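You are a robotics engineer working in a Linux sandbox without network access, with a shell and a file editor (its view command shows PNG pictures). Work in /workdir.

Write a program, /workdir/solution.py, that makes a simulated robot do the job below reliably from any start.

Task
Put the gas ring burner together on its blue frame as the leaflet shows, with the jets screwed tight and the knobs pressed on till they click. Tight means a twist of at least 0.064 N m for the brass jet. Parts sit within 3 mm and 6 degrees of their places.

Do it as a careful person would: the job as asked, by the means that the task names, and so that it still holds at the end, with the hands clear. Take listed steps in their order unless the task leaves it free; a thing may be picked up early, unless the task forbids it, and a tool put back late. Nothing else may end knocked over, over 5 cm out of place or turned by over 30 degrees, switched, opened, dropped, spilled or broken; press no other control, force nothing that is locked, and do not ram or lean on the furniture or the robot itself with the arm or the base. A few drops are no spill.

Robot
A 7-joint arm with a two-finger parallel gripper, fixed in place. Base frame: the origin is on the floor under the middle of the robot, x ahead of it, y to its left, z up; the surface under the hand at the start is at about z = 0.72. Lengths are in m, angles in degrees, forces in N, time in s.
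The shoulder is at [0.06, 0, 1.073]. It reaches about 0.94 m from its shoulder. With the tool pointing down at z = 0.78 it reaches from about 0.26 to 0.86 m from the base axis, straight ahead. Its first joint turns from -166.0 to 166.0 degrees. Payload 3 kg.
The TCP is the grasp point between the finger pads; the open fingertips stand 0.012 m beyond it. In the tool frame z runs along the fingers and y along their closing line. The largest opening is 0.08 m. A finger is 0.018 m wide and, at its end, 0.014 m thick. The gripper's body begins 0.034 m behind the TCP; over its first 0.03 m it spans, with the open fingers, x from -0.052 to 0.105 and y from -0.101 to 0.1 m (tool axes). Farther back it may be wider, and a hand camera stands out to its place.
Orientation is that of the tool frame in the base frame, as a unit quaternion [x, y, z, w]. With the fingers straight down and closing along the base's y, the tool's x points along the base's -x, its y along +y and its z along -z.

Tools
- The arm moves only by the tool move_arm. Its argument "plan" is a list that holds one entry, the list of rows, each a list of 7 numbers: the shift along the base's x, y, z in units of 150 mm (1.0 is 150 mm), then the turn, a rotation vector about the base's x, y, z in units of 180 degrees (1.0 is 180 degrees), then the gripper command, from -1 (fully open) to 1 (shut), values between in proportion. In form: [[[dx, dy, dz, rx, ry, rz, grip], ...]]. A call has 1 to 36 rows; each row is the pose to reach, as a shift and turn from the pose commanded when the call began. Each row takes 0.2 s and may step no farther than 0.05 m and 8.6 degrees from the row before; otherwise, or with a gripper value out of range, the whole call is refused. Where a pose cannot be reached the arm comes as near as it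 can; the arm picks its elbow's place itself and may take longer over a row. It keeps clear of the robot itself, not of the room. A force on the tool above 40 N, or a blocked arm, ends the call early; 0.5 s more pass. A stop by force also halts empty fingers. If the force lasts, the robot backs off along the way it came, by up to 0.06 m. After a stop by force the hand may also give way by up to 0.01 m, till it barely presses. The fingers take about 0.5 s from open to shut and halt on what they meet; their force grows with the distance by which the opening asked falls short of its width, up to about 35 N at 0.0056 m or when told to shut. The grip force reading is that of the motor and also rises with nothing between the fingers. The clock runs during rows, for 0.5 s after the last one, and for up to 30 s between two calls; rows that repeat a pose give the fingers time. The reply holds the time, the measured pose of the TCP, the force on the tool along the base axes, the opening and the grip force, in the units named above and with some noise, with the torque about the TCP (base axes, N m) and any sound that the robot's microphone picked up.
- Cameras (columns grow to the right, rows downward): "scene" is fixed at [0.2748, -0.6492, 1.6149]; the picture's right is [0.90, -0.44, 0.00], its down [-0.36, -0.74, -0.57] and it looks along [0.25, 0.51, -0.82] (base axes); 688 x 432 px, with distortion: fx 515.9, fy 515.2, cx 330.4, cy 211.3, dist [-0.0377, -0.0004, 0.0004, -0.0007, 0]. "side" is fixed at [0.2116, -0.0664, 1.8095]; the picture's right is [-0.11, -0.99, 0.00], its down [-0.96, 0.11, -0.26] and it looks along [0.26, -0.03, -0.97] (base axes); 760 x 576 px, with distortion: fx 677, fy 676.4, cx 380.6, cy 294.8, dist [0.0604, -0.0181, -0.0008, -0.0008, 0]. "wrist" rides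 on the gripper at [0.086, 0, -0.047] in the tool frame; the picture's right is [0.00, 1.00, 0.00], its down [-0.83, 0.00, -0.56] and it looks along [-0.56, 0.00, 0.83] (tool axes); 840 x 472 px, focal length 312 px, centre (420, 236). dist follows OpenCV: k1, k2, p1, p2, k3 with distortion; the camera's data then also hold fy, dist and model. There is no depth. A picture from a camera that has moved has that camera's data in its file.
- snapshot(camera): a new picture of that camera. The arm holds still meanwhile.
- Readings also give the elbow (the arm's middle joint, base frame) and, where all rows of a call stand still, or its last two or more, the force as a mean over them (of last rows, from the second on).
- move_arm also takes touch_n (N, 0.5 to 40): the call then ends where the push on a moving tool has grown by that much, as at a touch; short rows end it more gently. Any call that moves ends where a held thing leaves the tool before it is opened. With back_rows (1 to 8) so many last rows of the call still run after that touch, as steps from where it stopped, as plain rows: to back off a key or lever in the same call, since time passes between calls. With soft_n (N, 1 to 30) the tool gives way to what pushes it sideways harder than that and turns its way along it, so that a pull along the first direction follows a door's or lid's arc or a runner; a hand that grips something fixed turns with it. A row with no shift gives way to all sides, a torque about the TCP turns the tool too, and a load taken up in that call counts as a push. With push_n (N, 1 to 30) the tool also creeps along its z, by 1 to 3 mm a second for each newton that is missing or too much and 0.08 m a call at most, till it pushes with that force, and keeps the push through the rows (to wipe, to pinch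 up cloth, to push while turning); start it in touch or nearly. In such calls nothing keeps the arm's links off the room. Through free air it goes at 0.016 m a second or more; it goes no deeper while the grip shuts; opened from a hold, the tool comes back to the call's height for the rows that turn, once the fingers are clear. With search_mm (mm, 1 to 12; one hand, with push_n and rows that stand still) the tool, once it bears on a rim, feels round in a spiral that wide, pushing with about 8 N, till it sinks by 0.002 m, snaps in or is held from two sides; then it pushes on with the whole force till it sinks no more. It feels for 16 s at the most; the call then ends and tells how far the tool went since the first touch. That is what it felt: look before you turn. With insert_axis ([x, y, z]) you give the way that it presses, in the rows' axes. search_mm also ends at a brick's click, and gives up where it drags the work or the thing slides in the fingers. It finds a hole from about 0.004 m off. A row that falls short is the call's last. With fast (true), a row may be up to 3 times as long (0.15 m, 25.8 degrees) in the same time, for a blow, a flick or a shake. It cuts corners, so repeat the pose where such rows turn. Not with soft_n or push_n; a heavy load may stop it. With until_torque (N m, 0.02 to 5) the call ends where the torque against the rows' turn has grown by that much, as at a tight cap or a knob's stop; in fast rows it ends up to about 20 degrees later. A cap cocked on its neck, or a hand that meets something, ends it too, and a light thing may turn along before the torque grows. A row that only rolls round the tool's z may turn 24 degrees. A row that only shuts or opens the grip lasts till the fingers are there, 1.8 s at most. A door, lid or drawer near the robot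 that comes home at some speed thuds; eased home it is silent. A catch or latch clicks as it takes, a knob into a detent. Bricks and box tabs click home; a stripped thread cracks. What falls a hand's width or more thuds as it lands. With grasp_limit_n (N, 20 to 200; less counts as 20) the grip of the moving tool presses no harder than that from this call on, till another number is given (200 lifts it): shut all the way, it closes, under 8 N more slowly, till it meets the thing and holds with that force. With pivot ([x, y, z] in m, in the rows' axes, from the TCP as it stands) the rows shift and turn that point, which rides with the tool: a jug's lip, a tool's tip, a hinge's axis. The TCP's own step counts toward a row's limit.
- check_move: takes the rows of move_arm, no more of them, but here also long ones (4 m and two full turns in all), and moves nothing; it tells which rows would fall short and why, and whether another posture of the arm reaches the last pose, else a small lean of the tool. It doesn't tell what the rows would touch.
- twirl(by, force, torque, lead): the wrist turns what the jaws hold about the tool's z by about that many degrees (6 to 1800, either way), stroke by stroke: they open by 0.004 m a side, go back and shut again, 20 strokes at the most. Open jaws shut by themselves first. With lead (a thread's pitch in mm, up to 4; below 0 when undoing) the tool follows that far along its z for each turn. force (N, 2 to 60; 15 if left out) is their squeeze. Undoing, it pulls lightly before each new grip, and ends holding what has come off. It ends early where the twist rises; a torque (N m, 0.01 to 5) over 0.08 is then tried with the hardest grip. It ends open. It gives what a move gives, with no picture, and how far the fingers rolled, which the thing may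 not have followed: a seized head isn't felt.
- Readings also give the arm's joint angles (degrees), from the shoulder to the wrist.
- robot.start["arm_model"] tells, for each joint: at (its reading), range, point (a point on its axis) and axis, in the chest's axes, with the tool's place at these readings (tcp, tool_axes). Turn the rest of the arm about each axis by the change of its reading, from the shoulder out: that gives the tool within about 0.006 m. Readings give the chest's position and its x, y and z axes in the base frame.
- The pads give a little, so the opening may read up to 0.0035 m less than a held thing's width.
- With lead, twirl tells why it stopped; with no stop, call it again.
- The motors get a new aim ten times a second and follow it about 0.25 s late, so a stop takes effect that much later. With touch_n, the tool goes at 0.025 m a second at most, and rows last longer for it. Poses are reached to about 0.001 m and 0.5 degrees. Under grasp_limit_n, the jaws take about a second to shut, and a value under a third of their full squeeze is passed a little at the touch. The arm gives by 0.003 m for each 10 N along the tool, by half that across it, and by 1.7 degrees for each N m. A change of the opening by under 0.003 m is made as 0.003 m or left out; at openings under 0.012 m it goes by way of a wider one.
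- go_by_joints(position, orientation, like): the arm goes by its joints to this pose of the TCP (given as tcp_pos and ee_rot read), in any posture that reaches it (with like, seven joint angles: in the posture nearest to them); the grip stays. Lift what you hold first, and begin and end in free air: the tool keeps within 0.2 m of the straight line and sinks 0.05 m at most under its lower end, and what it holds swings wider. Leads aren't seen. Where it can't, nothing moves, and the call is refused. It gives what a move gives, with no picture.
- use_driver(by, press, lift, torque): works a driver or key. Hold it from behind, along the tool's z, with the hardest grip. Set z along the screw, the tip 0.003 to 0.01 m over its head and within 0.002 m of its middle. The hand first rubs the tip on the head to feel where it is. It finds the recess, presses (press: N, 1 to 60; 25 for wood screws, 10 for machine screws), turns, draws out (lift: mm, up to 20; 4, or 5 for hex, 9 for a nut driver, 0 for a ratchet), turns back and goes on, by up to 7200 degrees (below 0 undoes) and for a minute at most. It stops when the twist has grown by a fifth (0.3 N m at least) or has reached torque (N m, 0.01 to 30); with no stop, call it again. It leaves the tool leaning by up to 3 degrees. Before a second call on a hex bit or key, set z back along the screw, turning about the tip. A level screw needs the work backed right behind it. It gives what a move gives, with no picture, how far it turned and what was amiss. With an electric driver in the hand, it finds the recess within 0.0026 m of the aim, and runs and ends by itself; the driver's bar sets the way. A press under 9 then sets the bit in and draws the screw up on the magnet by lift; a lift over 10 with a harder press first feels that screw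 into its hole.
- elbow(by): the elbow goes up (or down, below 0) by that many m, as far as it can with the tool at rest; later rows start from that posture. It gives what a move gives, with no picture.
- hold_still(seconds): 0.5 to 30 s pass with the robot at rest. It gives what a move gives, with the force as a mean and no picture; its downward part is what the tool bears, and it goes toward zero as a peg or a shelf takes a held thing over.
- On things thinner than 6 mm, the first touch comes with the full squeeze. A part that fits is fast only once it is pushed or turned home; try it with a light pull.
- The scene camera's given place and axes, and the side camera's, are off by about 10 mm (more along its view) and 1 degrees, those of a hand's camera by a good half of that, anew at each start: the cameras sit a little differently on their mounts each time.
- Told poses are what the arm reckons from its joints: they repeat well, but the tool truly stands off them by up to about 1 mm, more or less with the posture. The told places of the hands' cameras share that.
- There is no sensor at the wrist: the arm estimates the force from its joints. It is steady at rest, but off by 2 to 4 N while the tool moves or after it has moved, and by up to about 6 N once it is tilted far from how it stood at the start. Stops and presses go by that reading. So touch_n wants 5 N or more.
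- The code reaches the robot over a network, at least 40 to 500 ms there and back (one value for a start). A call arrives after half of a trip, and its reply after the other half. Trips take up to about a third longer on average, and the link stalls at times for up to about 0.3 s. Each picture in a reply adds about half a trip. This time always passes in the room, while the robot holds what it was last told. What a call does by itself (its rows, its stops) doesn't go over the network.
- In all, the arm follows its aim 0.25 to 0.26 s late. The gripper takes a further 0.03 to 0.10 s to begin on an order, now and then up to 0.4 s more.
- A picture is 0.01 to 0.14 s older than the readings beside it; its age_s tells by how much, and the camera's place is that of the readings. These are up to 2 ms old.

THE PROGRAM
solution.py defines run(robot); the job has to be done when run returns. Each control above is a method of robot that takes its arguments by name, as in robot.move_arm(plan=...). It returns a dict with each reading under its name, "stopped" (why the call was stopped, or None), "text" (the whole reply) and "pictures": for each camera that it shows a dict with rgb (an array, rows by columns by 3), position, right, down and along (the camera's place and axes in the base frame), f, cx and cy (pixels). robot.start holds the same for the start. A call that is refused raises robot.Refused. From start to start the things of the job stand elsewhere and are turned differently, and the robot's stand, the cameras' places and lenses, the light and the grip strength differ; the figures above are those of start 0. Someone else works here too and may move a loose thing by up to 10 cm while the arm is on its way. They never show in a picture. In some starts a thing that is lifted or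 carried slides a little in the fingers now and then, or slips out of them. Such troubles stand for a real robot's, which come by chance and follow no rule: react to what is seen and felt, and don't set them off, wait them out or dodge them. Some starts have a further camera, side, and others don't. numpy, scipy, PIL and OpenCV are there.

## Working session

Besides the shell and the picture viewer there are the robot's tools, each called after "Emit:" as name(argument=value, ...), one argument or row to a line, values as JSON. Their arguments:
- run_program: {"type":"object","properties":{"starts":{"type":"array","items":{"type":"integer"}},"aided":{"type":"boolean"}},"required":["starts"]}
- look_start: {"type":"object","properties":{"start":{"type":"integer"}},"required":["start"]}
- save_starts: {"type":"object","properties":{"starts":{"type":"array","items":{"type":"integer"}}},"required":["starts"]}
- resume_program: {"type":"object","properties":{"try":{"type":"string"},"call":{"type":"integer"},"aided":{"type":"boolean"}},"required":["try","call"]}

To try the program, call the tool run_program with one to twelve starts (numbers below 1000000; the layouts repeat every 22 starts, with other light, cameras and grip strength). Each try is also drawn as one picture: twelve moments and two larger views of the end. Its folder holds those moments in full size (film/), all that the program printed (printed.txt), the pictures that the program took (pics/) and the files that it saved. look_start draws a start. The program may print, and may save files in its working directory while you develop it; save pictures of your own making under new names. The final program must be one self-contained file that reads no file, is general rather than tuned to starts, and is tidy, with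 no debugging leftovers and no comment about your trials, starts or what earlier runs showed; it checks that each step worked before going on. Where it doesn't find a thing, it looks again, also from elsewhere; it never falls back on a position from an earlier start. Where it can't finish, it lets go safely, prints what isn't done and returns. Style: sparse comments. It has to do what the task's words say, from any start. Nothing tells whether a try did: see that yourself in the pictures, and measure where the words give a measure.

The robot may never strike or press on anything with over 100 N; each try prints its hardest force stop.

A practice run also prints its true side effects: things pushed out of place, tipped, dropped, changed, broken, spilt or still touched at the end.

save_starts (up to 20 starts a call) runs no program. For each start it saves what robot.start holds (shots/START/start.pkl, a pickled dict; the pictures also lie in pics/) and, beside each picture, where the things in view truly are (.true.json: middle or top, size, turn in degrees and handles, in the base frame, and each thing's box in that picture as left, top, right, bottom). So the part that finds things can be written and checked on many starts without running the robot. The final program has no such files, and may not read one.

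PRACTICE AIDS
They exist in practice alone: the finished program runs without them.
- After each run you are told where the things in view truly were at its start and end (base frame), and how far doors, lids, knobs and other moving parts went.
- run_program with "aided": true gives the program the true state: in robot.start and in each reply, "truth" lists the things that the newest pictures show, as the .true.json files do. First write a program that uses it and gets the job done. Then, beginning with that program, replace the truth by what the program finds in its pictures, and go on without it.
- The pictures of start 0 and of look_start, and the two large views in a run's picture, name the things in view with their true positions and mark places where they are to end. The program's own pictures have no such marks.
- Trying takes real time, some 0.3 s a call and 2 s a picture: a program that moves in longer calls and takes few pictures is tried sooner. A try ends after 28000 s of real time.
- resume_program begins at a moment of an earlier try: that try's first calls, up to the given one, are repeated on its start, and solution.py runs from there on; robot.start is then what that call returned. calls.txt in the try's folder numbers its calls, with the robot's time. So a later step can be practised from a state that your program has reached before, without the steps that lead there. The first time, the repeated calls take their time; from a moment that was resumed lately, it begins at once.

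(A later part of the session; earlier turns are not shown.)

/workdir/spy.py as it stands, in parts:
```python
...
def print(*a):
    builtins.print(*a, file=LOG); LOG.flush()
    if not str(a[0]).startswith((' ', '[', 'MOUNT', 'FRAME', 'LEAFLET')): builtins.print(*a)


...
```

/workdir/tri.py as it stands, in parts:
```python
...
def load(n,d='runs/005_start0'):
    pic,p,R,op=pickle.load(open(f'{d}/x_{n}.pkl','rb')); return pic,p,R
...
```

```bash
cd /workdir && cat src/g_grasps.py src/h_survey.py
```

```text
# ---------------------------------------------------------------- ways to hold the parts

AROUND = range(0, 360, 15)
LEANS = (0, -10, 10, -20, 20, -30, 30, -40, 42)
# For an upright part: its width, the height of the pinch and how far the fingertips reach under that.
WAISTS = {SLEEVE: (25, 27, 10), HEAD: (56, 20, 6), SMALL_CROWN: (47.6, 12, 4.5), KNOB: (31, 13, 9)}
# For a fallen part: widths, and the heights at which it has them.
GIRTHS = {JET: [(15.2, 5)], SLEEVE: [(25, 22)], HEAD: [(56, 19), (32, 4)], SMALL_CROWN: [(47.6, 10)], KNOB: [(31, 12)]}
# The lean from which a part still rights itself.
RIGHTS_ITSELF = {JET: 28, SLEEVE: 19, HEAD: 12, SMALL_CROWN: 25, KNOB: 28, RING: 4, LARGE_CROWN: 4, SUPPORT: 1.5}


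def pinch(point, R, below, x=0.0):
    """The tool with `point` (mm) at `x` across the pads and the fingers' lowest corner `below` mm under it."""
    depth = 12 * abs(R[2, 2]) + 9 * abs(R[2, 0])
    z = (below - depth - R[2, 0] * x) / R[2, 2]
    return Pose((np.array(point) - R @ [x, 0, z]) * MM, R)


def low_pinch(thing, point, R):
    """The tool in a part's axes, pinching one of its points (mm) with the fingertips just over its lowest."""
    point = thing.pose(np.multiply(point, MM)) / MM
    height = point[2] - thing.pose(thing.kind.points)[:, 2].min() / MM
    return thing.pose.inv() * pinch(point, R, np.clip(height - 1.8, 2.2, 8), -4.9 * R[2, 0])


def both_gaps(hands, width):
    """Each (hand, cost) with a roomy opening and, for tight places, a narrow one."""
    return [Grasp(hand, width, width + play, cost + extra) for hand, cost in hands for play, extra in ((14, 0), (7, 0.2))]


def mounting_grasps(kind):
    """Grasps with which an upright part can be mounted, in its own axes."""
    if kind in (RING, LARGE_CROWN):
        middle, width, z, below = (63, 34, 16, 8) if kind is RING else (63.7, 25, 11, 3.4)
        return both_gaps([(Pose(R=rz(a)) * pinch((0, middle, z), tool(yaw, tilt), below), abs(tilt) / 5)
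                          for a in AROUND for yaw in (0, 180) for tilt in (0, -10, 10, -20)], width)
    if kind is SUPPORT:
        return both_gaps([(pinch((-3, 0, 70), tool(yaw, tilt), 11), abs(tilt) / 10) for yaw in (0, 180) for tilt in LEANS], 8)
    if kind is JET:
        return both_gaps([(pinch((0, 0, 6), tool(yaw), 4.2), 0) for yaw in range(0, 360, 60)], 13.5)
    width, z, below = WAISTS[kind]
    return both_gaps([(pinch((0, 0, z), tool(yaw, tilt), below), abs(tilt) / 10) for yaw in AROUND for tilt in LEANS], width)


def from_above(R):
    return R[2, 2] < -0.62 and abs(R[2, 1]) < 0.6


def free_grasps(thing, pinches, on_pads):
    """Grasps for (point, closing line, width, cost) pinches, square to the part or with the hand level.

    Each pinched point is tried at the (x, z) places `on_pads`.
    """
    pose, low, grasps = thing.pose, thing.foot[2] / MM, []
    for point, closing, width, cost in pinches:
        point, hands = pose(np.multiply(point, MM)) / MM, []
        for line in (pose.R @ closing, -pose.R @ closing):
            slope = np.degrees(np.arcsin(np.clip(line[2], -1, 1)))
            for roll, tilt in itertools.product({slope, 0} if abs(slope) > 5 else [slope], range(-45, 46, 15)):
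                R = rz(heading(line) - 90) @ rx(roll) @ tool(0, tilt)
                for across, along in on_pads if from_above(R) and abs(slope - roll) < (35 if thing.kind is SUPPORT else 10) else ():
                    lowest = pinch(point, R, point[2] - low - 1.8, across).p / MM
                    along = max(along, (point - lowest) @ R[:, 2])
                    if along < 12.6:
                        hands.append((pose.inv() * Pose((point - R @ [across, 0, along]) * MM, R),
                                      cost + abs(roll) / 20 + abs(slope - roll) / 10 + np.hypot(across, along) / 10))
        grasps += both_gaps(hands, width)
        grasps += [Grasp(hand, width, width + 24, more + 0.4) for hand, more in hands if thing.kind is SUPPORT]
    return grasps


def support_pinches(by_edges, by_faces):
    ways = [(p, 2, 10) if p[0] < -10 else (p, 0, 20) for p in by_edges] + [(p, 1, 8) for p in by_faces]
    return [((x, 0, z), np.eye(3)[axis], width, np.hypot(x + 6, z - 48) / 20) for (x, z), axis, width in ways]


def round_pinches(thing):
    """Across a turned part, starting from where that is level, and from end to end."""
    kind, level = thing.kind, heading(thing.pose.R[2]) + 90
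    turns = range(0, 180, 10) if abs(thing.pose.lean - 90) > 50 else (0, -12, 12, -25, 25)
    girths = GIRTHS[kind] + [(25, 7), (25, 14), (25, 29)] * (kind is SLEEVE)
    return [((0, 0, z), rz(level + a)[:, 0], width, 1) for width, z in girths for a in turns] + \
        [((0, 0, kind.height / MM / 2), UP, kind.height / MM, 2)]


def handling_grasps(thing):
    """Grasps that will do to move a part or to stand it up, in its own axes."""
    kind, pose = thing.kind, thing.pose

    def hands(point, yaws, tilts, cost=0.0):
        return [(low_pinch(thing, point, tool(yaw, tilt)), cost + abs(tilt) / 50) for yaw in yaws for tilt in tilts]

    if kind is JET and pose.lean < 10:
        return both_gaps(hands((0, 0, 6), pose.yaw + np.arange(0, 360, 60), LEANS), 13.5)
    grasps = [g for g in mounting_grasps(kind) if kind is not JET and from_above(pose.R @ g.hand.R)]
    if pose.lean < 10:
        return grasps
    along = heading(pose.R[:, 2])
    for width, z in GIRTHS.get(kind, ()):
        yaws = (along, along + 180) if pose.lean < 170 else AROUND
        grasps += both_gaps(hands((0, 0, z), yaws, (55, 50, 45, 40, 35, 20, 10, 0, -10, -20, -25, -30, -35)), width)
    if kind in GIRTHS and abs(pose.lean - 90) < 25:
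        grasps += both_gaps(hands((0, 0, kind.height / MM / 2), (along + 90, along - 90), LEANS, 1.0), kind.height / MM)
    if kind is SUPPORT:
        grasps += free_grasps(thing, support_pinches([(0, 46), (0, 38)], [(0, 70), (0, 45)]), [(0, 2), (-8, 6), (8, 6)])
    return grasps


def tight_grasps(thing):
    """A close-meshed choice of grasps, for a part that is hemmed in."""
    kind, grasps = thing.kind, []
    ways = [(tool(yaw, tilt), 1 + abs(tilt) / 50) for yaw in range(0, 360, 5) for tilt in range(-30, 46, 5)]
    if kind is SUPPORT:
        post, arm = range(5, 80, 10), [(-40, 77), (-30, 75.5), (-20, 74)]
        pinches = support_pinches([(0, z) for z in post] + arm, list(itertools.product((-6, 6), post)) + arm)
        return free_grasps(thing, pinches, [(0, 3), (0, 9), (-8, 8), (8, 8), (0, 12.5), (-5, 12.5), (5, 12.5)])
    if kind is JET:
        grasps = [Grasp(low_pinch(thing, (0, 0, 7), R), 16.5, 27, cost) for R, cost in ways]
    if kind in GIRTHS and thing.pose.lean > 10:
        return grasps + free_grasps(thing, round_pinches(thing), [(0, 4), (0, 9.5), (-6, 9), (6, 9)])
    if kind in WAISTS:
        width, z, below = WAISTS[kind]
        point = (0, 0, z + 4 * (kind is SLEEVE))
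        return [Grasp(pinch(point, R, below, -4.9 * R[2, 0]), width, width + 7, cost) for R, cost in ways]
    return grasps


def landing(kind, in_hand, spot, R):
    """A held part's pose as it comes down on a spot, with the tool's axes R and the fingertips clear."""
    part = Pose(R=R) * in_hand
    low = min(part(kind.points)[:, 2].min() - 0.5 * MM, (finger_points(0.02) @ R.T)[:, 2].min() - 1.6 * MM)
    return Pose([spot[0], spot[1], spot[2] + part.p[2] - low], part.R)


def leaving_tilts(kind, grasp):
    """The best tilts of the tool to let go at, with their cost: under 6 the part ends upright, else on its side."""
    in_hand, ways = grasp.hand.inv(), []
    upright = np.degrees(np.arctan2(in_hand.R[0, 2], -in_hand.R[2, 2]))
    for tilt in [upright, wrap(upright + 90), wrap(upright - 90), *range(-40, 64, 4)]:
        goal = landing(kind, in_hand, np.zeros(3), tool(0, tilt))
        if -50 < tilt < 66 and (goal * grasp.hand)(PALM)[:, 2].min() > 4.5 * MM:
            ways.append((goal.lean / 20 if goal.lean < RIGHTS_ITSELF[kind] else 6 + abs(goal.lean - 89) / 4, tilt))
    return sorted(ways)[:3]


# ---------------------------------------------------------------- getting about and finding things

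SURVEY = [(-200, -200), (50, -270), (60, 380), (-210, 300)]


class Scout:
    def __init__(self, robot):
        self.arm = Arm(robot)
        self.bench = Bench(self.arm)
        self.eyes = Eyes(self.arm, self.bench)

    def bearing(self, point):
        return heading(point - self.arm.chain.shoulder)

    def travel(self, goal, opening=None):
        arm, bench = self.arm, self.bench
        path = bench.route(goal, opening, roundabout=True)
        if path is None:
            raise Trouble("no free way")
        if opening is not None:
            arm.grip = 1 - opening / 0.04
        if not arm.follow(path):
            raise Trouble(f"the arm was stopped: {arm.stopped}")
        upright = arm.chain.solve(arm.pose)
        if upright is not None and norm(arm.chain.forward(upright)[1][3] - arm.reply["elbow"]) > 0.07:
            arm.take(arm.robot.elbow(by=0.3))
        short = norm(arm.pose.p - goal.p) > 3 * MM and not (arm.line(goal) and norm(arm.pose.p - goal.p) < 5 * MM)
        if short or abs(arm.joints[2]) > 80 or abs(arm.joints[4]) > 125:
            self.unwind()
            raise Trouble("the arm has got into an awkward posture")

    def unwind(self):
        """Takes the arm back to its usual posture, well above the bench."""
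        arm, height = self.arm, self.bench.top + 0.33
        for _ in range(3):
            arm.shift(max(0.0, height - arm.pose.p[2]) * UP)
        bearing = self.bearing(arm.pose.p)
        home = Pose(np.r_[(arm.chain.shoulder + 0.45 * rz(bearing)[:, 0])[:2], height], tool(bearing))
        if arm.pose.p[2] > height - 0.12:
            arm.take(arm.robot.go_by_joints(position=home.p.tolist(), orientation=Rotation.from_matrix(home.R).as_quat().tolist(),
                                            like=arm.chain.solve(home).tolist()))

    def view_of(self, target, distance, turn=0, tilt=0, opening=None):
        """A picture of a point from about that far, turned by about `turn` from the arm's own direction."""
        bench = self.bench
        ways = itertools.product((1, 1.2, 1.45, 1.8), (0, -25, 25, -50, 50, -90, 90), (0, -12, 12, -25, 25, -40))
        ways = sorted(ways, key=lambda w: 100 * (w[0] - 1) + abs(w[1]) / 2 + abs(w[2]))
        for k, (far, swerve, lean) in enumerate(ways[:40] + ways):
            R = tool(self.bearing(target) + turn + swerve, tilt + lean)
            hand = Pose(target - R @ (CAMERA.p + far * distance * CAMERA.R[:, 2]), R)
            if hand.p[2] > max(bench.floor, bench.top + 0.06) and bench.access(hand, 0.08, rise=0.05) > 0.012 and bench.route(hand, opening, k >= 40):
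                self.travel(hand, opening)
                return self.eyes.look()
        raise Trouble("no place to look from")

    def find_frame(self, views):
        arm, eyes = self.arm, self.eyes
        for turn in (0, 0, -40, 40, -80, 80):
            middle = spot_frame(views)
            if middle is None:
                arm.line(Pose(arm.pose.p, tool(self.bearing(arm.pose.p) + turn, -10)))
                views = [View(arm.robot.snapshot(camera="scene")["pictures"]["scene"]), eyes.look()]
                continue
            yaw = self.bearing(middle)
            goal = Pose(middle - rz(yaw)[:, 0] * 0.12 + 0.27 * UP, tool(yaw, 15))
            arm.follow(swing(arm.pose, goal, arm.chain))
            views = [eyes.look()]
            middle = spot_frame(views)
            if middle is not None:
                frame = Thing(FRAME, Pose(middle))
                fits = [eyes.measure(frame, views, Pose(middle, rz(a)), (8, 8, 0, 0, 0, 10), (16, 10, 6, 3), FRAME.outlines[:1])
                        for a in range(0, 360, 15)]
                best = max(fits, key=lambda f: f.share)
                if best.share > 0.7:
                    frame.pose = best.pose
                    return frame, views[0]
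        raise Trouble("the blue frame is not to be seen")

    def get_bearings(self):
        """Finds the frame and the camera's true seat; gives pictures of the whole worktop."""
        arm, bench, eyes = self.arm, self.bench, self.eyes
        first = eyes.wrist_view(arm.robot.start)
        if eyes.find_pads(first):
            first.cam = first.hand * eyes.mount
        fixed = [View(pic) for name, pic in arm.robot.start["pictures"].items() if name != "wrist"]
        bench.frame, overview = self.find_frame(fixed + [first])
        bench.origin = bench.frame.pose
        bench.things = [bench.frame] + [Thing(LEAFLET, bench.origin * Pose([0.12, y, 0])) for y in (-0.14, 0.14)]
        views = [overview] + self.survey()
        middle = bench.frame.pose([-0.04, 0, 0.03])
        views += [self.view_of(middle, 0.22, turn, tilt) for turn, tilt in ((85, 10), (0, -10), (-75, 10))]
        arm.jaws(0.016)
        narrow = eyes.look()
        if eyes.calibrate(views, [first, overview, views[-1], narrow]).share < 0.6:
            raise Trouble("the frame's outline does not fit the pictures")
        for view in views:
            view.cam = view.hand * eyes.mount
        eyes.find_leaflet(views)
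        return views

    def survey(self, shift=(0, 0), turn=0):
        return [self.view_of(self.bench.origin([*np.add(at, shift) * MM, 0]), 0.34, turn, 15, 0.08) for at in SURVEY]
```

```bash
cd /workdir && cat src/i_handle.py
```

```text
# ---------------------------------------------------------------- taking parts up and setting them down

class Handler(Scout):
    def __init__(self, robot):
        super().__init__(robot)
        self.width, self.lost_at, self.setbacks = 0.0, None, 0

    def lose(self, thing, why="is not where it was", near=None):
        """Forgets a part, so that it is looked for afresh."""
        self.lost_at = thing.middle if near is None else near
        self.bench.things.remove(thing)
        return Trouble(f"the {thing.kind.name} {why}")

    def take_stock(self, views):
        """Forgets the loose things that the pictures should show and do not; True if there are none."""
        bench, eyes, all_there = self.bench, self.eyes, True
        for thing in bench.loose() + bench.all(RACK):
            if sum(eyes.sight(v, thing) for v in views) > 4:
                fit = eyes.settle(thing, views, doubt=4, turn=False)
                if fit.share < 0.35:
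                    if DEBUG: print('  gone', thing.kind.name, np.round(thing.middle, 3), self.arm.robot.versus(thing.kind, thing.pose, views[0]))
                    self.lose(thing)
                    all_there = False
                elif fit.share > 0.8 and len(views) > 1:
                    thing.pose = fit.pose
        return all_there

    def inspect(self, thing, grasp):
        """Measures a part from just short of the grasp; True if it is about where it was thought to be."""
        bench, eyes, hand = self.bench, self.eyes, thing.pose * grasp.hand
        stands = [hand.shifted(way * far) for far in (0.07, 0.1, 0.14) for way in (-hand.R[:, 2], UP)]
        stands = [p for p in stands if bench.room(p, grasp.gap) > 0.005 and bench.posture(p) is not None]
        if stands:
            self.travel(stands[0], grasp.gap)
            view = eyes.look()
        else:
            view = self.view_of(thing.middle, 0.18, opening=grasp.gap)
        guesses = [thing.pose] + (rests(JET, thing.foot) if thing.kind is JET else [])
        fit = eyes.settle(thing, [view], guesses, turn=False)
        if DEBUG: print('  inspect', thing.kind.name, np.round((fit.pose([0, 0, thing.kind.height / 2]) - thing.middle) / MM, 1), 'share %.2f n %d err %.2f' % (fit.share, fit.count, fit.error), self.arm.robot.versus(thing.kind, fit.pose, view))
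        if not fit.sound:
            fit = eyes.settle(thing, [self.view_of(thing.middle, 0.2, 0, 10, 0.08)], guesses, turn=False)
            if DEBUG: print('  again %.2f' % fit.share)
        if not fit.sound:
            raise self.lose(thing)
        before, thing.pose = thing.pose, fit.pose
        if thing.tumbled:
            thing.pose = eyes.right_way(thing, [view])
        if not self.setbacks and not self.take_stock([view]):
            raise Trouble("something has been moved")
        return norm(before.p - thing.pose.p) < 0.008 and norm(before.R[:, 2] - thing.pose.R[:, 2]) < 0.3

    def still_there(self, thing):
        view = self.eyes.look()
        fit = self.eyes.settle(thing, [view], doubt=2, turn=False)
        if DEBUG: print('  close', np.round((fit.pose.p - thing.pose.p) / MM, 1), '%.2f %d' % (fit.share, fit.count), 'sight %.1f' % self.eyes.sight(view, thing), self.arm.robot.versus(thing.kind, fit.pose, view))
        return not self.eyes.sight(view, thing) or fit.share > 0.5 and norm(fit.pose.p - thing.pose.p) < 3 * MM

    def pick(self, thing, planner):
        """Takes a part up as planner(thing) says, and gives the goal of that plan."""
        plan = planner(thing)
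        for wary in (True, True, False, False):
            if not plan:
                break
            steady = self.inspect(thing, plan[0])
            plan = planner(thing)
            if plan and steady:
                grasp, goal, _ = plan
                self.travel((thing.pose * grasp.hand).withdrawn(0.025), grasp.gap)
                if not wary or self.still_there(thing):
                    self.take(thing, grasp)
                    return goal
        raise Trouble(f"the {thing.kind.name} cannot be taken as it lies")

    def take(self, thing, grasp):
        arm, bench, hand = self.arm, self.bench, thing.pose * grasp.hand
        if not self.descend(hand):
            arm.line(arm.pose.withdrawn(0.04))
            raise self.lose(thing, "was not reached by the fingers")
        arm.jaws(0)
        if DEBUG: print('  shut %.1f of %.1f' % (arm.opening / MM, grasp.width / MM), 'tilt %.0f roll %.0f' % tuple(np.degrees(np.arcsin(hand.R[2, :2]))), 'grip', arm.reply['grip_force'], 'off', np.round((arm.pose.p - hand.p) / MM, 1))
        if abs(arm.opening - grasp.width) > 3.5 * MM:
            arm.jaws(max(grasp.gap, arm.opening + 4 * MM))
            arm.line(arm.pose.withdrawn(0.04))
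            raise self.lose(thing, "was missed by the fingers")
        bench.held, bench.in_hand, self.width = thing, grasp.hand.inv(), arm.opening
        bench.in_hand.p += (arm.pose.inv() * hand).p * [1, 0, 1]
        if not arm.shift(0.03 * UP, step=0.015):
            raise Trouble(f"the {thing.kind.name} did not come up: {arm.stopped}")

    def descend(self, hand, force=8):
        """Goes to a pose, ready to stop at a touch; True if it got there."""
        for more in (0, 3):
            if self.arm.line(hand, step=0.005, touch_n=force + more) or norm(self.arm.pose.p - hand.p) < 1.2 * MM:
                return True
            if DEBUG: print('  touch %.1f above' % ((self.arm.pose.p - hand.p)[2] / MM), self.arm.stopped[:60], self.arm.force)
        return False

    def holding(self):
        return self.bench.held is not None and self.arm.opening > self.width - 4 * MM

    def check_grip(self, view):
        """Brings what is known of the held part's place between the pads up to date."""
        bench = self.bench
        if not self.holding():
            raise Trouble(f"the {bench.held.kind.name} has slipped out")
        fits = [self.eyes.measure_held(view, *doubt) for doubt in
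                ((0.1, 0.4, 0.3), (4, 0.4, 1), (4, 3, 6), (3, 0.6, 4, 5), (3, 0.6, 4, 10))]
        if DEBUG: print('  held', *['%s %.2f/%.2f' % (np.round(f.x[[0, 2, 4]] * [1e3, 1e3, 1], 1), f.share, f.error) for f in fits], self.arm.robot.versus(bench.held.kind, self.arm.pose * bench.in_hand, view))
        best = fits[int(np.argmax([f.quality - penalty for f, penalty in zip(fits, (0, 0.12, 0.25, 0.2, 0.25))]))]
        if best.sound:
            bench.in_hand = best.pose

    def release(self, rise=0.06):
        arm, bench = self.arm, self.bench
        thing, hand = bench.held, arm.pose
        gaps = [self.width + play * MM for play in (12, 8, 5)]
        gap = next((g for g in gaps if bench.room(hand, g) > 2 * MM), self.width + 3.4 * MM)
        thing.pose, bench.held = hand * bench.in_hand, None
        arm.jaws(gap)
        hooked = any(bench.room(hand.raised(h), gap) < 0 for h in (0.008, 0.016, 0.024))
        clear = hand.shifted(-0.025 * hand.R[:, 2]) if hooked else hand.raised(0.016)
        arm.follow(between(arm.pose, clear, 0.008) + between(clear, clear.raised(rise - 0.016)))

    def resting_goals(self, thing):
        """For each grasp, places to leave a part: upright where that can be done, else where it can be stood up next."""
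        bench, kind = self.bench, thing.kind
        spots, known, righting = bench.free_spots(thing), {}, {}

        def can_be_stood(pose):
            side, key = pose.R[2, 1] > 0, tuple(np.round(np.r_[pose.p / 0.02, 4 * pose.R.ravel()]) + 0.0)
            if side not in righting:
                righting[side] = [g for g in handling_grasps(Thing(kind, pose))[::2] if any(c < 6 for c, _ in leaving_tilts(kind, g))]
            if key not in known:
                known[key] = all(any(bench.access(Pose(pose.p, rz(off) @ pose.R) * g.hand, g.gap, [thing]) > 3 * MM
                                     for g in righting[side]) for off in (0, -8, 8, -16, 16))
            return known[key]

        def goals(grasp):
            ways = itertools.product(leaving_tilts(kind, grasp), range(-180, 180, 30), range(len(spots)))
            for cost, k, tilt, swerve in sorted((c + abs(s) / 100 + k / 6, k, t, s) for (c, t), s, k in ways)[:120]:
                goal = landing(kind, grasp.hand.inv(), spots[k], tool(self.bearing(spots[k]) + swerve, tilt))
                if goal.lean < 35 or can_be_stood(at_rest(kind, goal, bench.top)):
                    yield cost, goal
        return goals

    def moving_plan(self, thing):
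        bench, goals = self.bench, self.resting_goals(thing)
        return bench.plan(thing, handling_grasps(thing), goals) or bench.plan(thing, tight_grasps(thing), goals)

    def next_to_move(self, things):
        """One of the parts, if it can be moved; else a neighbour that is in its way."""
        for thing in things:
            if self.moving_plan(thing):
                return thing
        for thing in things:
            for other in self.bench.blockers(thing, handling_grasps(thing) + tight_grasps(thing)):
                if self.moving_plan(other):
                    return other
        raise self.lose(things[0], "cannot be got at")

    def set_down(self, goal):
        arm, bench = self.arm, self.bench
        thing, hand = bench.held, goal * bench.in_hand.inv()
        self.travel(hand.raised(0.02))
        self.check_grip(self.eyes.look())
        if goal.lean < 2:
            hand = goal * bench.in_hand.inv()
        hand = landing(thing.kind, bench.in_hand, np.r_[goal.p[:2], bench.top], hand.R) * bench.in_hand.inv()
        self.descend(hand.raised(-2 * MM * (thing.kind is SUPPORT and goal.lean < 2)), 7)
        if not self.holding():
            raise Trouble(f"the {thing.kind.name} has slipped out")
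        self.release(0.04)
        thing.pose = at_rest(thing.kind, thing.pose, bench.top)

    def put_aside(self):
        """Leaves the held part on a free spot of the worktop."""
        bench = self.bench
        thing, grasp = bench.held, Grasp(bench.in_hand.inv(), self.width / MM, 0, 0)
        for _, goal in self.resting_goals(thing)(grasp):
            hand = goal * grasp.hand
            if bench.access(hand, self.width + 3 * MM) > 0 and bench.route(hand.raised(0.02), roundabout=True):
                return self.set_down(goal)
        raise Trouble(f"no place to leave the {thing.kind.name}")
```

```bash
cd /workdir && cat src/j_job.py spy.py
```

```text
# ---------------------------------------------------------------- the job

TIGHT = 0.10
HIDDEN_BY = {SLEEVE: RING, RING: LARGE_CROWN, HEAD: SMALL_CROWN}
# A part that is held by its rim would tip if it were rubbed into place, so it is tried at spots round about.
TRIES = [Pose([x * MM, y * MM, 0], rz(a)) for x, y, a in
         ((0, 0, 0), (0, 0, 0), (0, 0, 1.2), (0, 0, -1.2), (1.2, 0, 0), (-1.2, 0, 0), (0, 1.2, 0), (0, -1.2, 0))]


class Job(Handler):
    def open_seats(self):
        filled = [t.seat for t in self.bench.mounted()]
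        return [seat for seat in SEATS if seat not in filled]

    def views_round(self, spot, distance):
        return [self.view_of(spot, distance, turn, tilt, 0.08) for turn, tilt in ((-65, 0), (0, 22), (65, 0))]

    def hunt(self, kind, views):
        """Takes a close look wherever the pictures hint at a missing part; True if it is found."""
        bench = self.bench
        for hint, _ in Hunt(self.eyes, views, kind).spots(2):
            if DEBUG: print('  hint', kind.name, np.round(hint, 3), '%.1f' % _)
            hunt = Hunt(self.eyes, self.views_round(hint, 0.17 + kind.radius), kind)
            for spot, _ in hunt.spots(2, hint):
                thing = hunt.identify(spot)
                if thing:
                    bench.things.append(thing)
                    self.claim_seat(thing)
                    self.eyes.track_leaflet(hunt.views)
                    self.take_stock(hunt.views)
                    return True
        return False

    def claim_seat(self, thing):
        """A part may be found on its seat."""
        frame = self.bench.frame.pose
        for seat in self.open_seats():
            off = (frame * seat.pose).inv() * thing.pose
            if seat.kind is thing.kind and norm(off.p[:2]) < 2.5 * MM and abs(off.p[2]) < 0.6 * seat.entry and off.lean < 8:
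                turn = min(seat.turns, key=lambda a: abs(wrap(a - off.yaw)))
                thing.pose, thing.seat = frame * seat.pose * Pose(R=rz(turn)), seat

    def find_parts(self, views=()):
        """Searches the pictures, then looks again from more and more places, till no part is missing."""
        bench, near, self.lost_at = self.bench, self.lost_at, None

        def looks():
            if views:
                Search(self.eyes, views).run()
                yield views
            if near is not None:
                around = self.views_round(near, 0.28)
                self.take_stock(around)
                yield around
            for shift, turn in (((0, 0), 0), ((-70, 60), 50), ((40, -50), -50)):
                yield self.survey(shift, turn) + [self.view_of(bench.origin([-0.15, 0, 0]), 0.34, turn, 15)]

        for more in looks():
            for kind in BY_SIZE:
                while bench.lacks(kind) and self.hunt(kind, more):
                    pass
            if not bench.missing():
                return

    def mounting_plan(self, thing, seat):
        bench = self.bench
        if thing.pose.lean > 10 and thing.kind is not SUPPORT:
            return None
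        poses = [bench.frame.pose * seat.pose * Pose(R=rz(a)) for a in seat.turns]

        def goals(grasp):
            return sorted([(bench.twist(p * grasp.hand), p) for p in poses], key=lambda g: g[0])

        return bench.plan(thing, [g for g in mounting_grasps(thing.kind) if from_above(thing.pose.R @ g.hand.R)], goals)

    def fetch(self, seats):
        """Takes up a part for one of the seats; gives that seat and the part's pose on it, in the frame's axes."""
        bench, kind = self.bench, seats[0].kind
        for _ in range(10):
            things = sorted(bench.loose(kind), key=lambda t: (t.pose.lean > 10, norm(t.middle - bench.chain.shoulder)))
            if not things:
                raise Trouble(f"no {kind.name} is to be seen")
            on_top = [t for t in bench.loose() if t.foot[2] > bench.top + 0.012 and t.kind is not kind]
            pairs = [(seat, thing) for seat in seats for thing in things if not on_top and self.mounting_plan(thing, seat)]
            if pairs:
                choices = Counter(itertools.chain(*pairs))
                seat, thing = min(pairs, key=lambda pair: choices[pair[0]] + choices[pair[1]])
                if kind is RING:
                    self.find_bosses(thing)
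                return seat, bench.frame.pose.inv() * self.pick(thing, lambda part: self.mounting_plan(part, seat))
            self.set_down(self.pick(self.next_to_move(on_top or things), self.moving_plan))
        raise Trouble(f"the {kind.name} cannot be brought to hand")

    def find_bosses(self, ring):
        views = [self.view_of(ring.middle, 0.2, turn, -15, 0.08) for turn in (-50, 0, 50)]
        fit = self.eyes.settle(ring, views)
        if DEBUG: print('  ring', '%.2f' % fit.share, self.arm.robot.versus(RING, fit.pose, views[0]))
        if not fit.sound:
            raise self.lose(ring)
        ring.pose = fit.pose

    def above(self, goal):
        """How far the held part is over its goal."""
        return (self.arm.pose * self.bench.in_hand).p[2] - goal.p[2]

    def feel_in(self, force, width):
        self.arm.rows([(np.zeros(3), np.zeros(3))] * 3, push_n=force, search_mm=width, insert_axis=[0, 0, -1])
        if DEBUG: self.arm.robot.show('search')

    def insert(self, seat, place, offset):
        """Lowers the held part onto its seat; True if it went in."""
        arm, bench, eyes = self.arm, self.bench, self.eyes
        self.travel((bench.frame.pose * place * bench.in_hand.inv()).raised(seat.entry + 0.012))
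        view = eyes.look()
        self.check_grip(view)
        eyes.track_frame([view])
        goal = bench.frame.pose * place
        hand = goal * offset * bench.in_hand.inv()
        if bench.room(hand.raised(1.5 * MM), self.width + 3 * MM) < 0.5 * MM or bench.posture(hand) is None:
            raise Trouble(f"the {seat.kind.name} sits badly in the fingers")
        home = {JET: 6 * MM, KNOB: 7 * MM}.get(seat.kind, 1.6 * MM)
        if arm.line(hand.raised(seat.entry + 0.004)):
            arm.line(hand.raised(-0.003), step=0.004, touch_n=7, settle=1)
        if DEBUG: print('  down %.1f' % (self.above(goal) / MM), bool(arm.stopped), arm.force)
        if self.above(goal) > home and self.holding() and seat.kind not in (RING, LARGE_CROWN):
            self.feel_in(10, 3)
            if DEBUG: print('  felt %.1f' % (self.above(goal) / MM), np.round((arm.pose.p - hand.p) / MM, 1))
        if not self.holding():
            raise Trouble(f"the {seat.kind.name} has slipped out")
        if self.above(goal) < home:
            return True
        arm.line(Pose(np.r_[arm.pose.p[:2], hand.p[2] + seat.entry + 0.012], hand.R), step=0.01)
        return False

    def stroke(self, jet):
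        """Where the hand starts its strokes on a jet, and how far each may turn with room to spare."""
        bench, centre = self.bench, jet.pose([0, 0, 0.0155])
        rooms = {yaw: bench.room(Pose(centre, tool(yaw)), 0.025, [jet]) for yaw in range(0, 360, 5)}
        ways = []
        for yaw, angle in itertools.product(rooms, (120, 60)):
            hand = Pose(centre, tool(yaw))
            q = bench.posture(hand)
            spare = -1 if q is None else bench.chain.range[6, 1] - q[6] - angle
            room, wider = (min(rooms[a % 360] for a in range(yaw - angle - more, yaw + more + 1, 5)) for more in (5, 20))
            if spare > 4 and room > 1 * MM:
                merit = min(room / MM, 6) + 3 * (wider > MM) + angle / 40 - abs(spare - 70) / 100
                ways.append((merit, hand, angle))
        if not ways:
            raise Trouble("there is no room to turn the jet")
        return max(ways, key=lambda way: way[0])[1:]

    def screw(self, jet):
        """Turns a jet that stands on its stud till it is tight."""
        arm, eyes = self.arm, self.eyes
        hand, angle = self.stroke(jet)
        if DEBUG: print('  stroke', angle, 'from %.0f' % (heading(hand.R[:, 1]) - 90))
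        self.travel(hand.raised(0.025), 0.024)
        free, tight, rolled = self.descend(hand), False, 0
        while free and not tight and rolled < 1900:
            arm.take(arm.robot.twirl(by=angle, force=20, torque=TIGHT, lead=1.0))
            if DEBUG: print('   tw', arm.reply.get('fingers rolled'), arm.reply.get('strokes'), '%.0f' % wrap(heading(arm.pose.R[:, 1]) - heading(hand.R[:, 1])), np.round((arm.pose.p - hand.p) / MM, 1), arm.stopped or '')
            arm.grip = 1 - max(arm.opening, 0.0226) / 0.04
            tight, rolled = "torque asked" in (arm.stopped or ""), rolled + angle
            free = arm.line(hand)
        arm.shift(0.04 * UP, step=0.015)
        view = eyes.look()
        eyes.track_frame([view])
        if rolled >= 1900 and not tight:
            raise self.lose(jet)
        if not tight or not eyes.on_seat(jet, [view]):
            raise Trouble("the jet is not screwed home")

    def press(self, knob):
        """Presses a knob home with the shut fingers."""
        arm, clicks = self.arm, self.arm.clicks
        hands = [Pose(knob.pose([0, 0, KNOB.height + 0.012]), tool(self.bearing(knob.middle) + turn)) for turn in (0, 45, -45, 90)]
        hand = max(hands, key=lambda h: self.bench.access(h, 0.006, [knob]))
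        self.travel(hand.raised(0.02), 0.006)
        arm.line(hand.raised(-0.02), step=0.003, touch_n=38)
        arm.line(hand.raised(0.05))
        if arm.clicks == clicks:
            raise Trouble("the knob has not clicked")

    def mount(self, seats):
        arm, bench = self.arm, self.bench
        seat, place = self.fetch(seats)
        thing, kind, clicks = bench.held, seat.kind, arm.clicks
        if not any(self.insert(seat, place, offset) for offset in TRIES[:None if kind in (RING, LARGE_CROWN) else 2]):
            raise Trouble(f"the {kind.name} does not go in")
        if kind is KNOB and arm.clicks == clicks:
            self.feel_in(30, 2)
        self.release(0.04 if kind is JET else 0.06)
        thing.pose, thing.seat = bench.frame.pose * place, seat
        self.finish(thing, arm.clicks > clicks)

    def confirm(self, thing, views, proud=0):
        """Gives a part up as lost if neither these pictures nor closer ones show it on its seat."""
        if not self.eyes.on_seat(thing, views, proud):
            views = self.views_round(thing.middle, 0.16 + thing.kind.radius)
            self.eyes.track_frame(views)
            if not any(self.eyes.on_seat(thing, pair, proud) for pair in itertools.combinations(views, 2)):
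                raise self.lose(thing)

    def finish(self, thing, clicked=False):
        """Makes sure that a part just put on is on its seat, and fastens it if it is of that kind."""
        eyes, proud = self.eyes, {JET: 4.5, KNOB: 2}.get(thing.kind, 0)
        view = eyes.look()
        eyes.track_frame([view])
        self.confirm(thing, [view], proud)
        if thing.kind is JET:
            self.screw(thing)
        if thing.kind is KNOB and not clicked:
            self.press(thing)
        thing.done = True

    def views_of_work(self):
        middle = self.bench.frame.pose([-0.03, 0, 0.05])
        return [self.view_of(middle, 0.25, turn, 10, 0.08) for turn in (40, -40)]

    def look_over(self):
        """Checks the frame's place, and that the parts in sight that merely rest on it are still there."""
        bench, eyes, views = self.bench, self.eyes, self.views_of_work()
        if not eyes.track_frame(views) and not any(t.kind is RING for t in bench.mounted()):
            bench.move_frame(self.find_frame(views)[0].pose)
            views = self.views_of_work()
            eyes.track_frame(views)
        kinds = {t.kind for t in bench.mounted()}
        for thing in bench.mounted():
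            if thing.kind not in (JET, KNOB) and HIDDEN_BY.get(thing.kind) not in kinds:
                self.confirm(thing, views)

    def clear_up(self):
        """Gets back to an empty hand and a known bench."""
        arm, bench = self.arm, self.bench
        if self.holding():
            self.put_aside()
        elif bench.held:
            dropped, bench.held = bench.held, None
            self.lose(dropped, near=np.r_[arm.pose.p[:2], bench.top + 0.02])
        if bench.missing():
            self.find_parts()
        if self.setbacks > 1:
            self.look_over()
        for thing in bench.mounted():
            if not thing.done:
                self.finish(thing)

    def assemble(self):
        for _ in range(len(SEATS) + 25):
            try:
                if self.setbacks:
                    self.clear_up()
                seats = self.open_seats()
                if not seats:
                    return self.look_over()
                if DEBUG: print('[%.0f s, call %d] %s' % (self.arm.reply['clock'], self.arm.robot.n, seats[0].kind.name)); self.arm.robot.keep(self)
                self.mount([seat for seat in seats if seat.kind is seats[0].kind])
                self.setbacks = 0
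            except (Trouble, self.arm.robot.Refused) as trouble:
                self.setbacks += 1
                if self.setbacks > 7:
                    raise
                print("Trying again:", trouble)
        raise Trouble("too much has gone wrong")

    def let_go(self):
        """Leaves what is held on the worktop, or else as low as it will go, and lifts the hand clear."""
        arm = self.arm
        with contextlib.suppress(Trouble, arm.robot.Refused):
            if self.holding():
                self.put_aside()
        if self.holding():
            arm.line(Pose(np.r_[arm.pose.p[:2], self.bench.top], arm.pose.R), touch_n=7)
            self.release()
        arm.shift(0.08 * UP)


def run(robot):
    if DEBUG: robot = Spy(robot)
    job = Job(robot)
    try:
        views = job.get_bearings()
        if DEBUG: robot.note(job)
        job.find_parts(views)
        job.assemble()
        print("The burner is assembled.")
    except (Trouble, robot.Refused) as trouble:
        job.let_go()
        done = [thing.seat for thing in job.bench.mounted() if thing.done]
        print(f"Not finished, as {trouble}. Still to do:", ", ".join(seat.kind.name for seat in SEATS if seat not in done))
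    finally:
        if DEBUG: robot.save()


import json
np.set_printoptions(precision=4, suppress=True, linewidth=220)
NAMES = {'air sleeve': SLEEVE, 'outer burner ring': RING, 'inner burner head': HEAD, 'large brass crown': LARGE_CROWN, 'small brass crown': SMALL_CROWN, 'pan support': SUPPORT, 'brass jet': JET, 'red valve knob': KNOB}
import builtins
LOG = open('log.txt', 'w')
def print(*a):
    builtins.print(*a, file=LOG); LOG.flush()
    if not str(a[0]).startswith((' ', '[', 'MOUNT', 'FRAME', 'LEAFLET')): builtins.print(*a)


class Spy:
    def __init__(self, robot):
        self.r, self.start, self.Refused = robot, robot.start, robot.Refused
        self.n, self.log, self.last, self.truth, self.truths = 0, {}, robot.start, list(robot.start.get('truth') or []), {}
        self.log[0] = [self.last['tcp_pos'], self.last['ee_rot'], self.last['opening']]
        self.texts = open('texts.txt', 'w'); self.pic = 0; self.job = self.was = None; self.states = {}

    def __getattr__(self, name):
        def call(**kw):
            d = getattr(self.r, name)(**kw); self.n += 1
            if 'tcp_pos' in d: self.last = d
            if d.get('truth'): self.moved(d['truth']); self.truth = d['truth']
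            self.texts.write('#%d %s %s\n   %s\n' % (self.n, name, {k: (len(v[0]) if k == 'plan' else v) for k, v in kw.items()}, ' | '.join(l for l in d['text'].split('\n') if not l.startswith(('chest', 'elbow', 'joints allow')))[:900])); self.texts.flush()
            if self.odd(d, ('stopped', 'fingers rolled', 'strokes', 'mean force')) and name not in ('snapshot', 'elbow'): print('  ~%d' % self.n, self.odd(d, ('stopped', 'mean force')))
            if name == 'snapshot':
                self.log[self.n] = [self.last['tcp_pos'], self.last['ee_rot'], self.last['opening']]; self.truths[self.n] = d.get('truth'); self.pic = self.n
            return d
        return call

    def moved(self, new):
        held = self.job.bench.held if self.job else None
        for b in new:
            old = [a for a in self.truth if a['name'] == b['name']]
            if old and min(norm(np.subtract(a['centre'], b['centre'])) for a in old) > .004 and NAMES.get(b['name']) is not (held.kind if held else None) and NAMES.get(b['name']) is not self.was:
                print('MOVED #%d' % self.n, b['name'], [a['centre'] for a in old if min(norm(np.subtract(a['centre'], c['centre'])) for c in new) > .004], '->', b['centre'], b['tilt'])
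        self.was = held.kind if held else None

    def odd(self, d, more=()):
        return [l for l in d['text'].split('\n') if l and not l.startswith(('clock', 'tcp_pos', 'ee_rot', 'ft_force', 'moment', 'opening', 'grip_force', 'joint angles', 'elbow', 'chest', 'joints allow', 'stops so far') + more)]

    def show(self, tag):
        d = self.last
        print('  %s #%d' % (tag, self.n), 'F', d['ft_force'], 'op', d['opening'], self.odd(d))

    def note(self, job):
        self.job = job
        print('MOUNT', [*job.eyes.mount.p.tolist(), *rotvec(job.eyes.mount.R).tolist()])
        print('FRAME', [*job.bench.frame.pose.p.tolist(), job.bench.frame.pose.yaw])
        L = job.bench.things[1].pose
        print('LEAFLET', [*L.p.tolist(), L.yaw])

    def versus(self, kind, pose, view):
        c = pose([-.018, 0, .04]) if kind is SUPPORT else pose([0, 0, kind.height / 2])
        ts = [t for t in self.truth if NAMES.get(t['name']) is kind]
        if not ts: return 'pic %d' % self.pic
        t = min(ts, key=lambda t: norm(t['centre'] - c)); d = (t['centre'] - c) / MM
        R = rz(heading(view.hand.R[:, 1]) - 90)
        y = {RING: wrap(t['yaw'] + 90 - pose.yaw, 180), SUPPORT: wrap(t['yaw'] - pose.yaw)}.get(kind)
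        return 'pic %d TRUE %s tilt %d/%.0f' % (self.pic, np.round(d @ R, 1), t['tilt'], pose.lean) + ('' if y is None else ' yaw %.0f' % y)

    def keep(self, job):
        b = job.bench; L = lambda p: [p.p.tolist(), p.R.tolist()]
        self.states[self.n] = dict(mount=L(job.eyes.mount), origin=L(b.origin), things=[[t.kind.name, L(t.pose), t.seat and SEATS.index(t.seat), t.done] for t in b.things])
        json.dump(self.states, open('states.json', 'w'))

    def save(self):
        json.dump(self.log, open('hands.json', 'w')); json.dump(self.truths, open('truths.json', 'w'))
```

```bash
cd /workdir && cat t7.py; cat d1.py | head -30; python - <<'E'
import pickle,numpy as np
st=pickle.load(open('shots/9/start.pkl','rb'))
m=st['arm_model']
for k,v in m.items(): print(k,v)
print(st['chest position'])
E
```

```text
from p1 import *
for n in map(int,sys.argv[1:]):
    job,b=world(n); inv=b.origin.inv()
    t=max(b.loose(JET),key=lambda t:inv(t.middle)[0]); print(n,'jet',inv(t.middle),t.middle,'along',wrap(heading(t.pose.R[:,2])-b.origin.yaw),'reach',norm((t.middle-b.chain.shoulder)[:2]))
    print(' rack',inv(b.all(RACK)[0].pose.p),wrap(b.all(RACK)[0].pose.yaw-b.origin.yaw),'leaflet',inv(b.all(LEAFLET)[0].pose.p))
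    near=[x for x in b.loose() if x is not t]
    G=handling_grasps(t)+tight_grasps(t); rows=[]
    for g in G:
        h=t.pose*g.hand; r0=min(b.room(h.withdrawn(z),g.gap,near) for z in (0,.03,.06,.09))
        if r0>0:
            r1=min(b.room(h.withdrawn(z),g.gap) for z in (0,.03,.06,.09))
            rows.append((round(r1/MM,1),round(r0/MM,1),round(wrap(heading(h.R[:,1])-90-b.origin.yaw)),tilt(h),b.chain.solve(h) is not None,b.posture(h) is not None,b.posture(h.raised(.09)) is not None,g.gap))
    print(len(G),len(rows),'reachable',sum(r[4] for r in rows),sum(r[5] for r in rows),sum(r[5] and r[6] for r in rows))
    for r in sorted([r for r in rows if r[5]],reverse=True)[:6]: print('  ',r)
    for r in sorted(rows,reverse=True)[:4]: print('  any',r)
from ld import *
import time
K = {'air sleeve': SLEEVE, 'outer burner ring': RING, 'inner burner head': HEAD, 'large brass crown': LARGE_CROWN, 'small brass crown': SMALL_CROWN, 'pan support': SUPPORT, 'brass jet': JET, 'red valve knob': KNOB}
class FakeArm: chain=None; opening=.08
def setup(name):
    r=Run(name); bench=Bench(FakeArm()); eyes=Eyes(FakeArm(),bench); eyes.mount=r.mount
    for l in open(r.d+'/printed.txt'):
        if l.startswith('FRAME'): x=eval(l[5:]); bench.frame=Thing(FRAME,Pose(x[:3],rz(x[3])))
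        if l.startswith('LEAFLET'): x=eval(l[7:l.index(']')+1]); L=Thing(LEAFLET,Pose(x[:3],rz(x[3])))
    bench.things=[bench.frame,L]
    views=[r.view(n) for n in sorted(r.h)[1:9]]
    n=int(r.d.split('start')[-1]); tr={}
    for f in glob.glob(f'shots/{n}/pics/*.true.json'):
        for t in json.load(open(f))['things']: tr[(t['name'],tuple(t['centre']))]=t
    return r,bench,eyes,views,list(tr.values())
if __name__=='__main__':
    for name in sys.argv[1:]:
        r,bench,eyes,views,truth=setup(name)
        t0=time.time()
        chart=Chart(bench.frame.pose,*WORKTOP,2)
        hidden=[a|blot(v,[h for t in bench.things for h in t.hulls()]) for v,a in zip(views,finger_blots(views))]
        ims=[]
        for nm,h in [('brass',10),('dark',22),('red',15),('level',36),('busy',15)]:
            val,cnt=chart.lay(views,nm,h,hidden)
            if nm=='level': val=np.exp(val)*(cnt>0)
            ims.append(cv2.cvtColor((np.clip(val,0,1)*255).astype(np.uint8)[::-1,::-1],cv2.COLOR_GRAY2BGR))
        ims.append(cv2.cvtColor((cnt*30).astype(np.uint8)[::-1,::-1],cv2.COLOR_GRAY2BGR))
        print(time.time()-t0,len(truth))
        mont(ims,'v/m.png',3,1)
at [-66.52, -6.0, -2.36, 134.02, -0.33, 51.95, -68.68]
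range [[-164.0, 164.0], [-99.0, 99.0], [-164.0, 164.0], [6.0, 174.0], [-164.0, 164.0], [-33.0, 179.0], [-209.0, 119.0]]
point [[0.06, 0.0, 0.0], [0.06, 0.0, 0.0], [0.0468, 0.0303, 0.3143], [0.0764, -0.0463, 0.3229], [0.2045, -0.3755, 0.1513], [0.2045, -0.3755, 0.1513], [0.2365, -0.4576, 0.0444]]
axis [[0.0, 0.0, 1.0], [0.9172, 0.3984, 0.0], [-0.0416, 0.0958, 0.9945], [0.9327, 0.3606, 0.0043], [0.2865, -0.7338, -0.616], [0.9314, 0.3639, -0.0003], [-0.0001, -0.0005, -1.0]]
slides [False, False, False, False, False, False, False]
tcp [0.2365, -0.4576, -0.0556]
tool_axes [[-1.0, -0.0003, 0.0001], [-0.0003, 1.0, -0.0005], [-0.0001, -0.0005, -1.0]]
[0.0002, 0.0, 1.0729]
```

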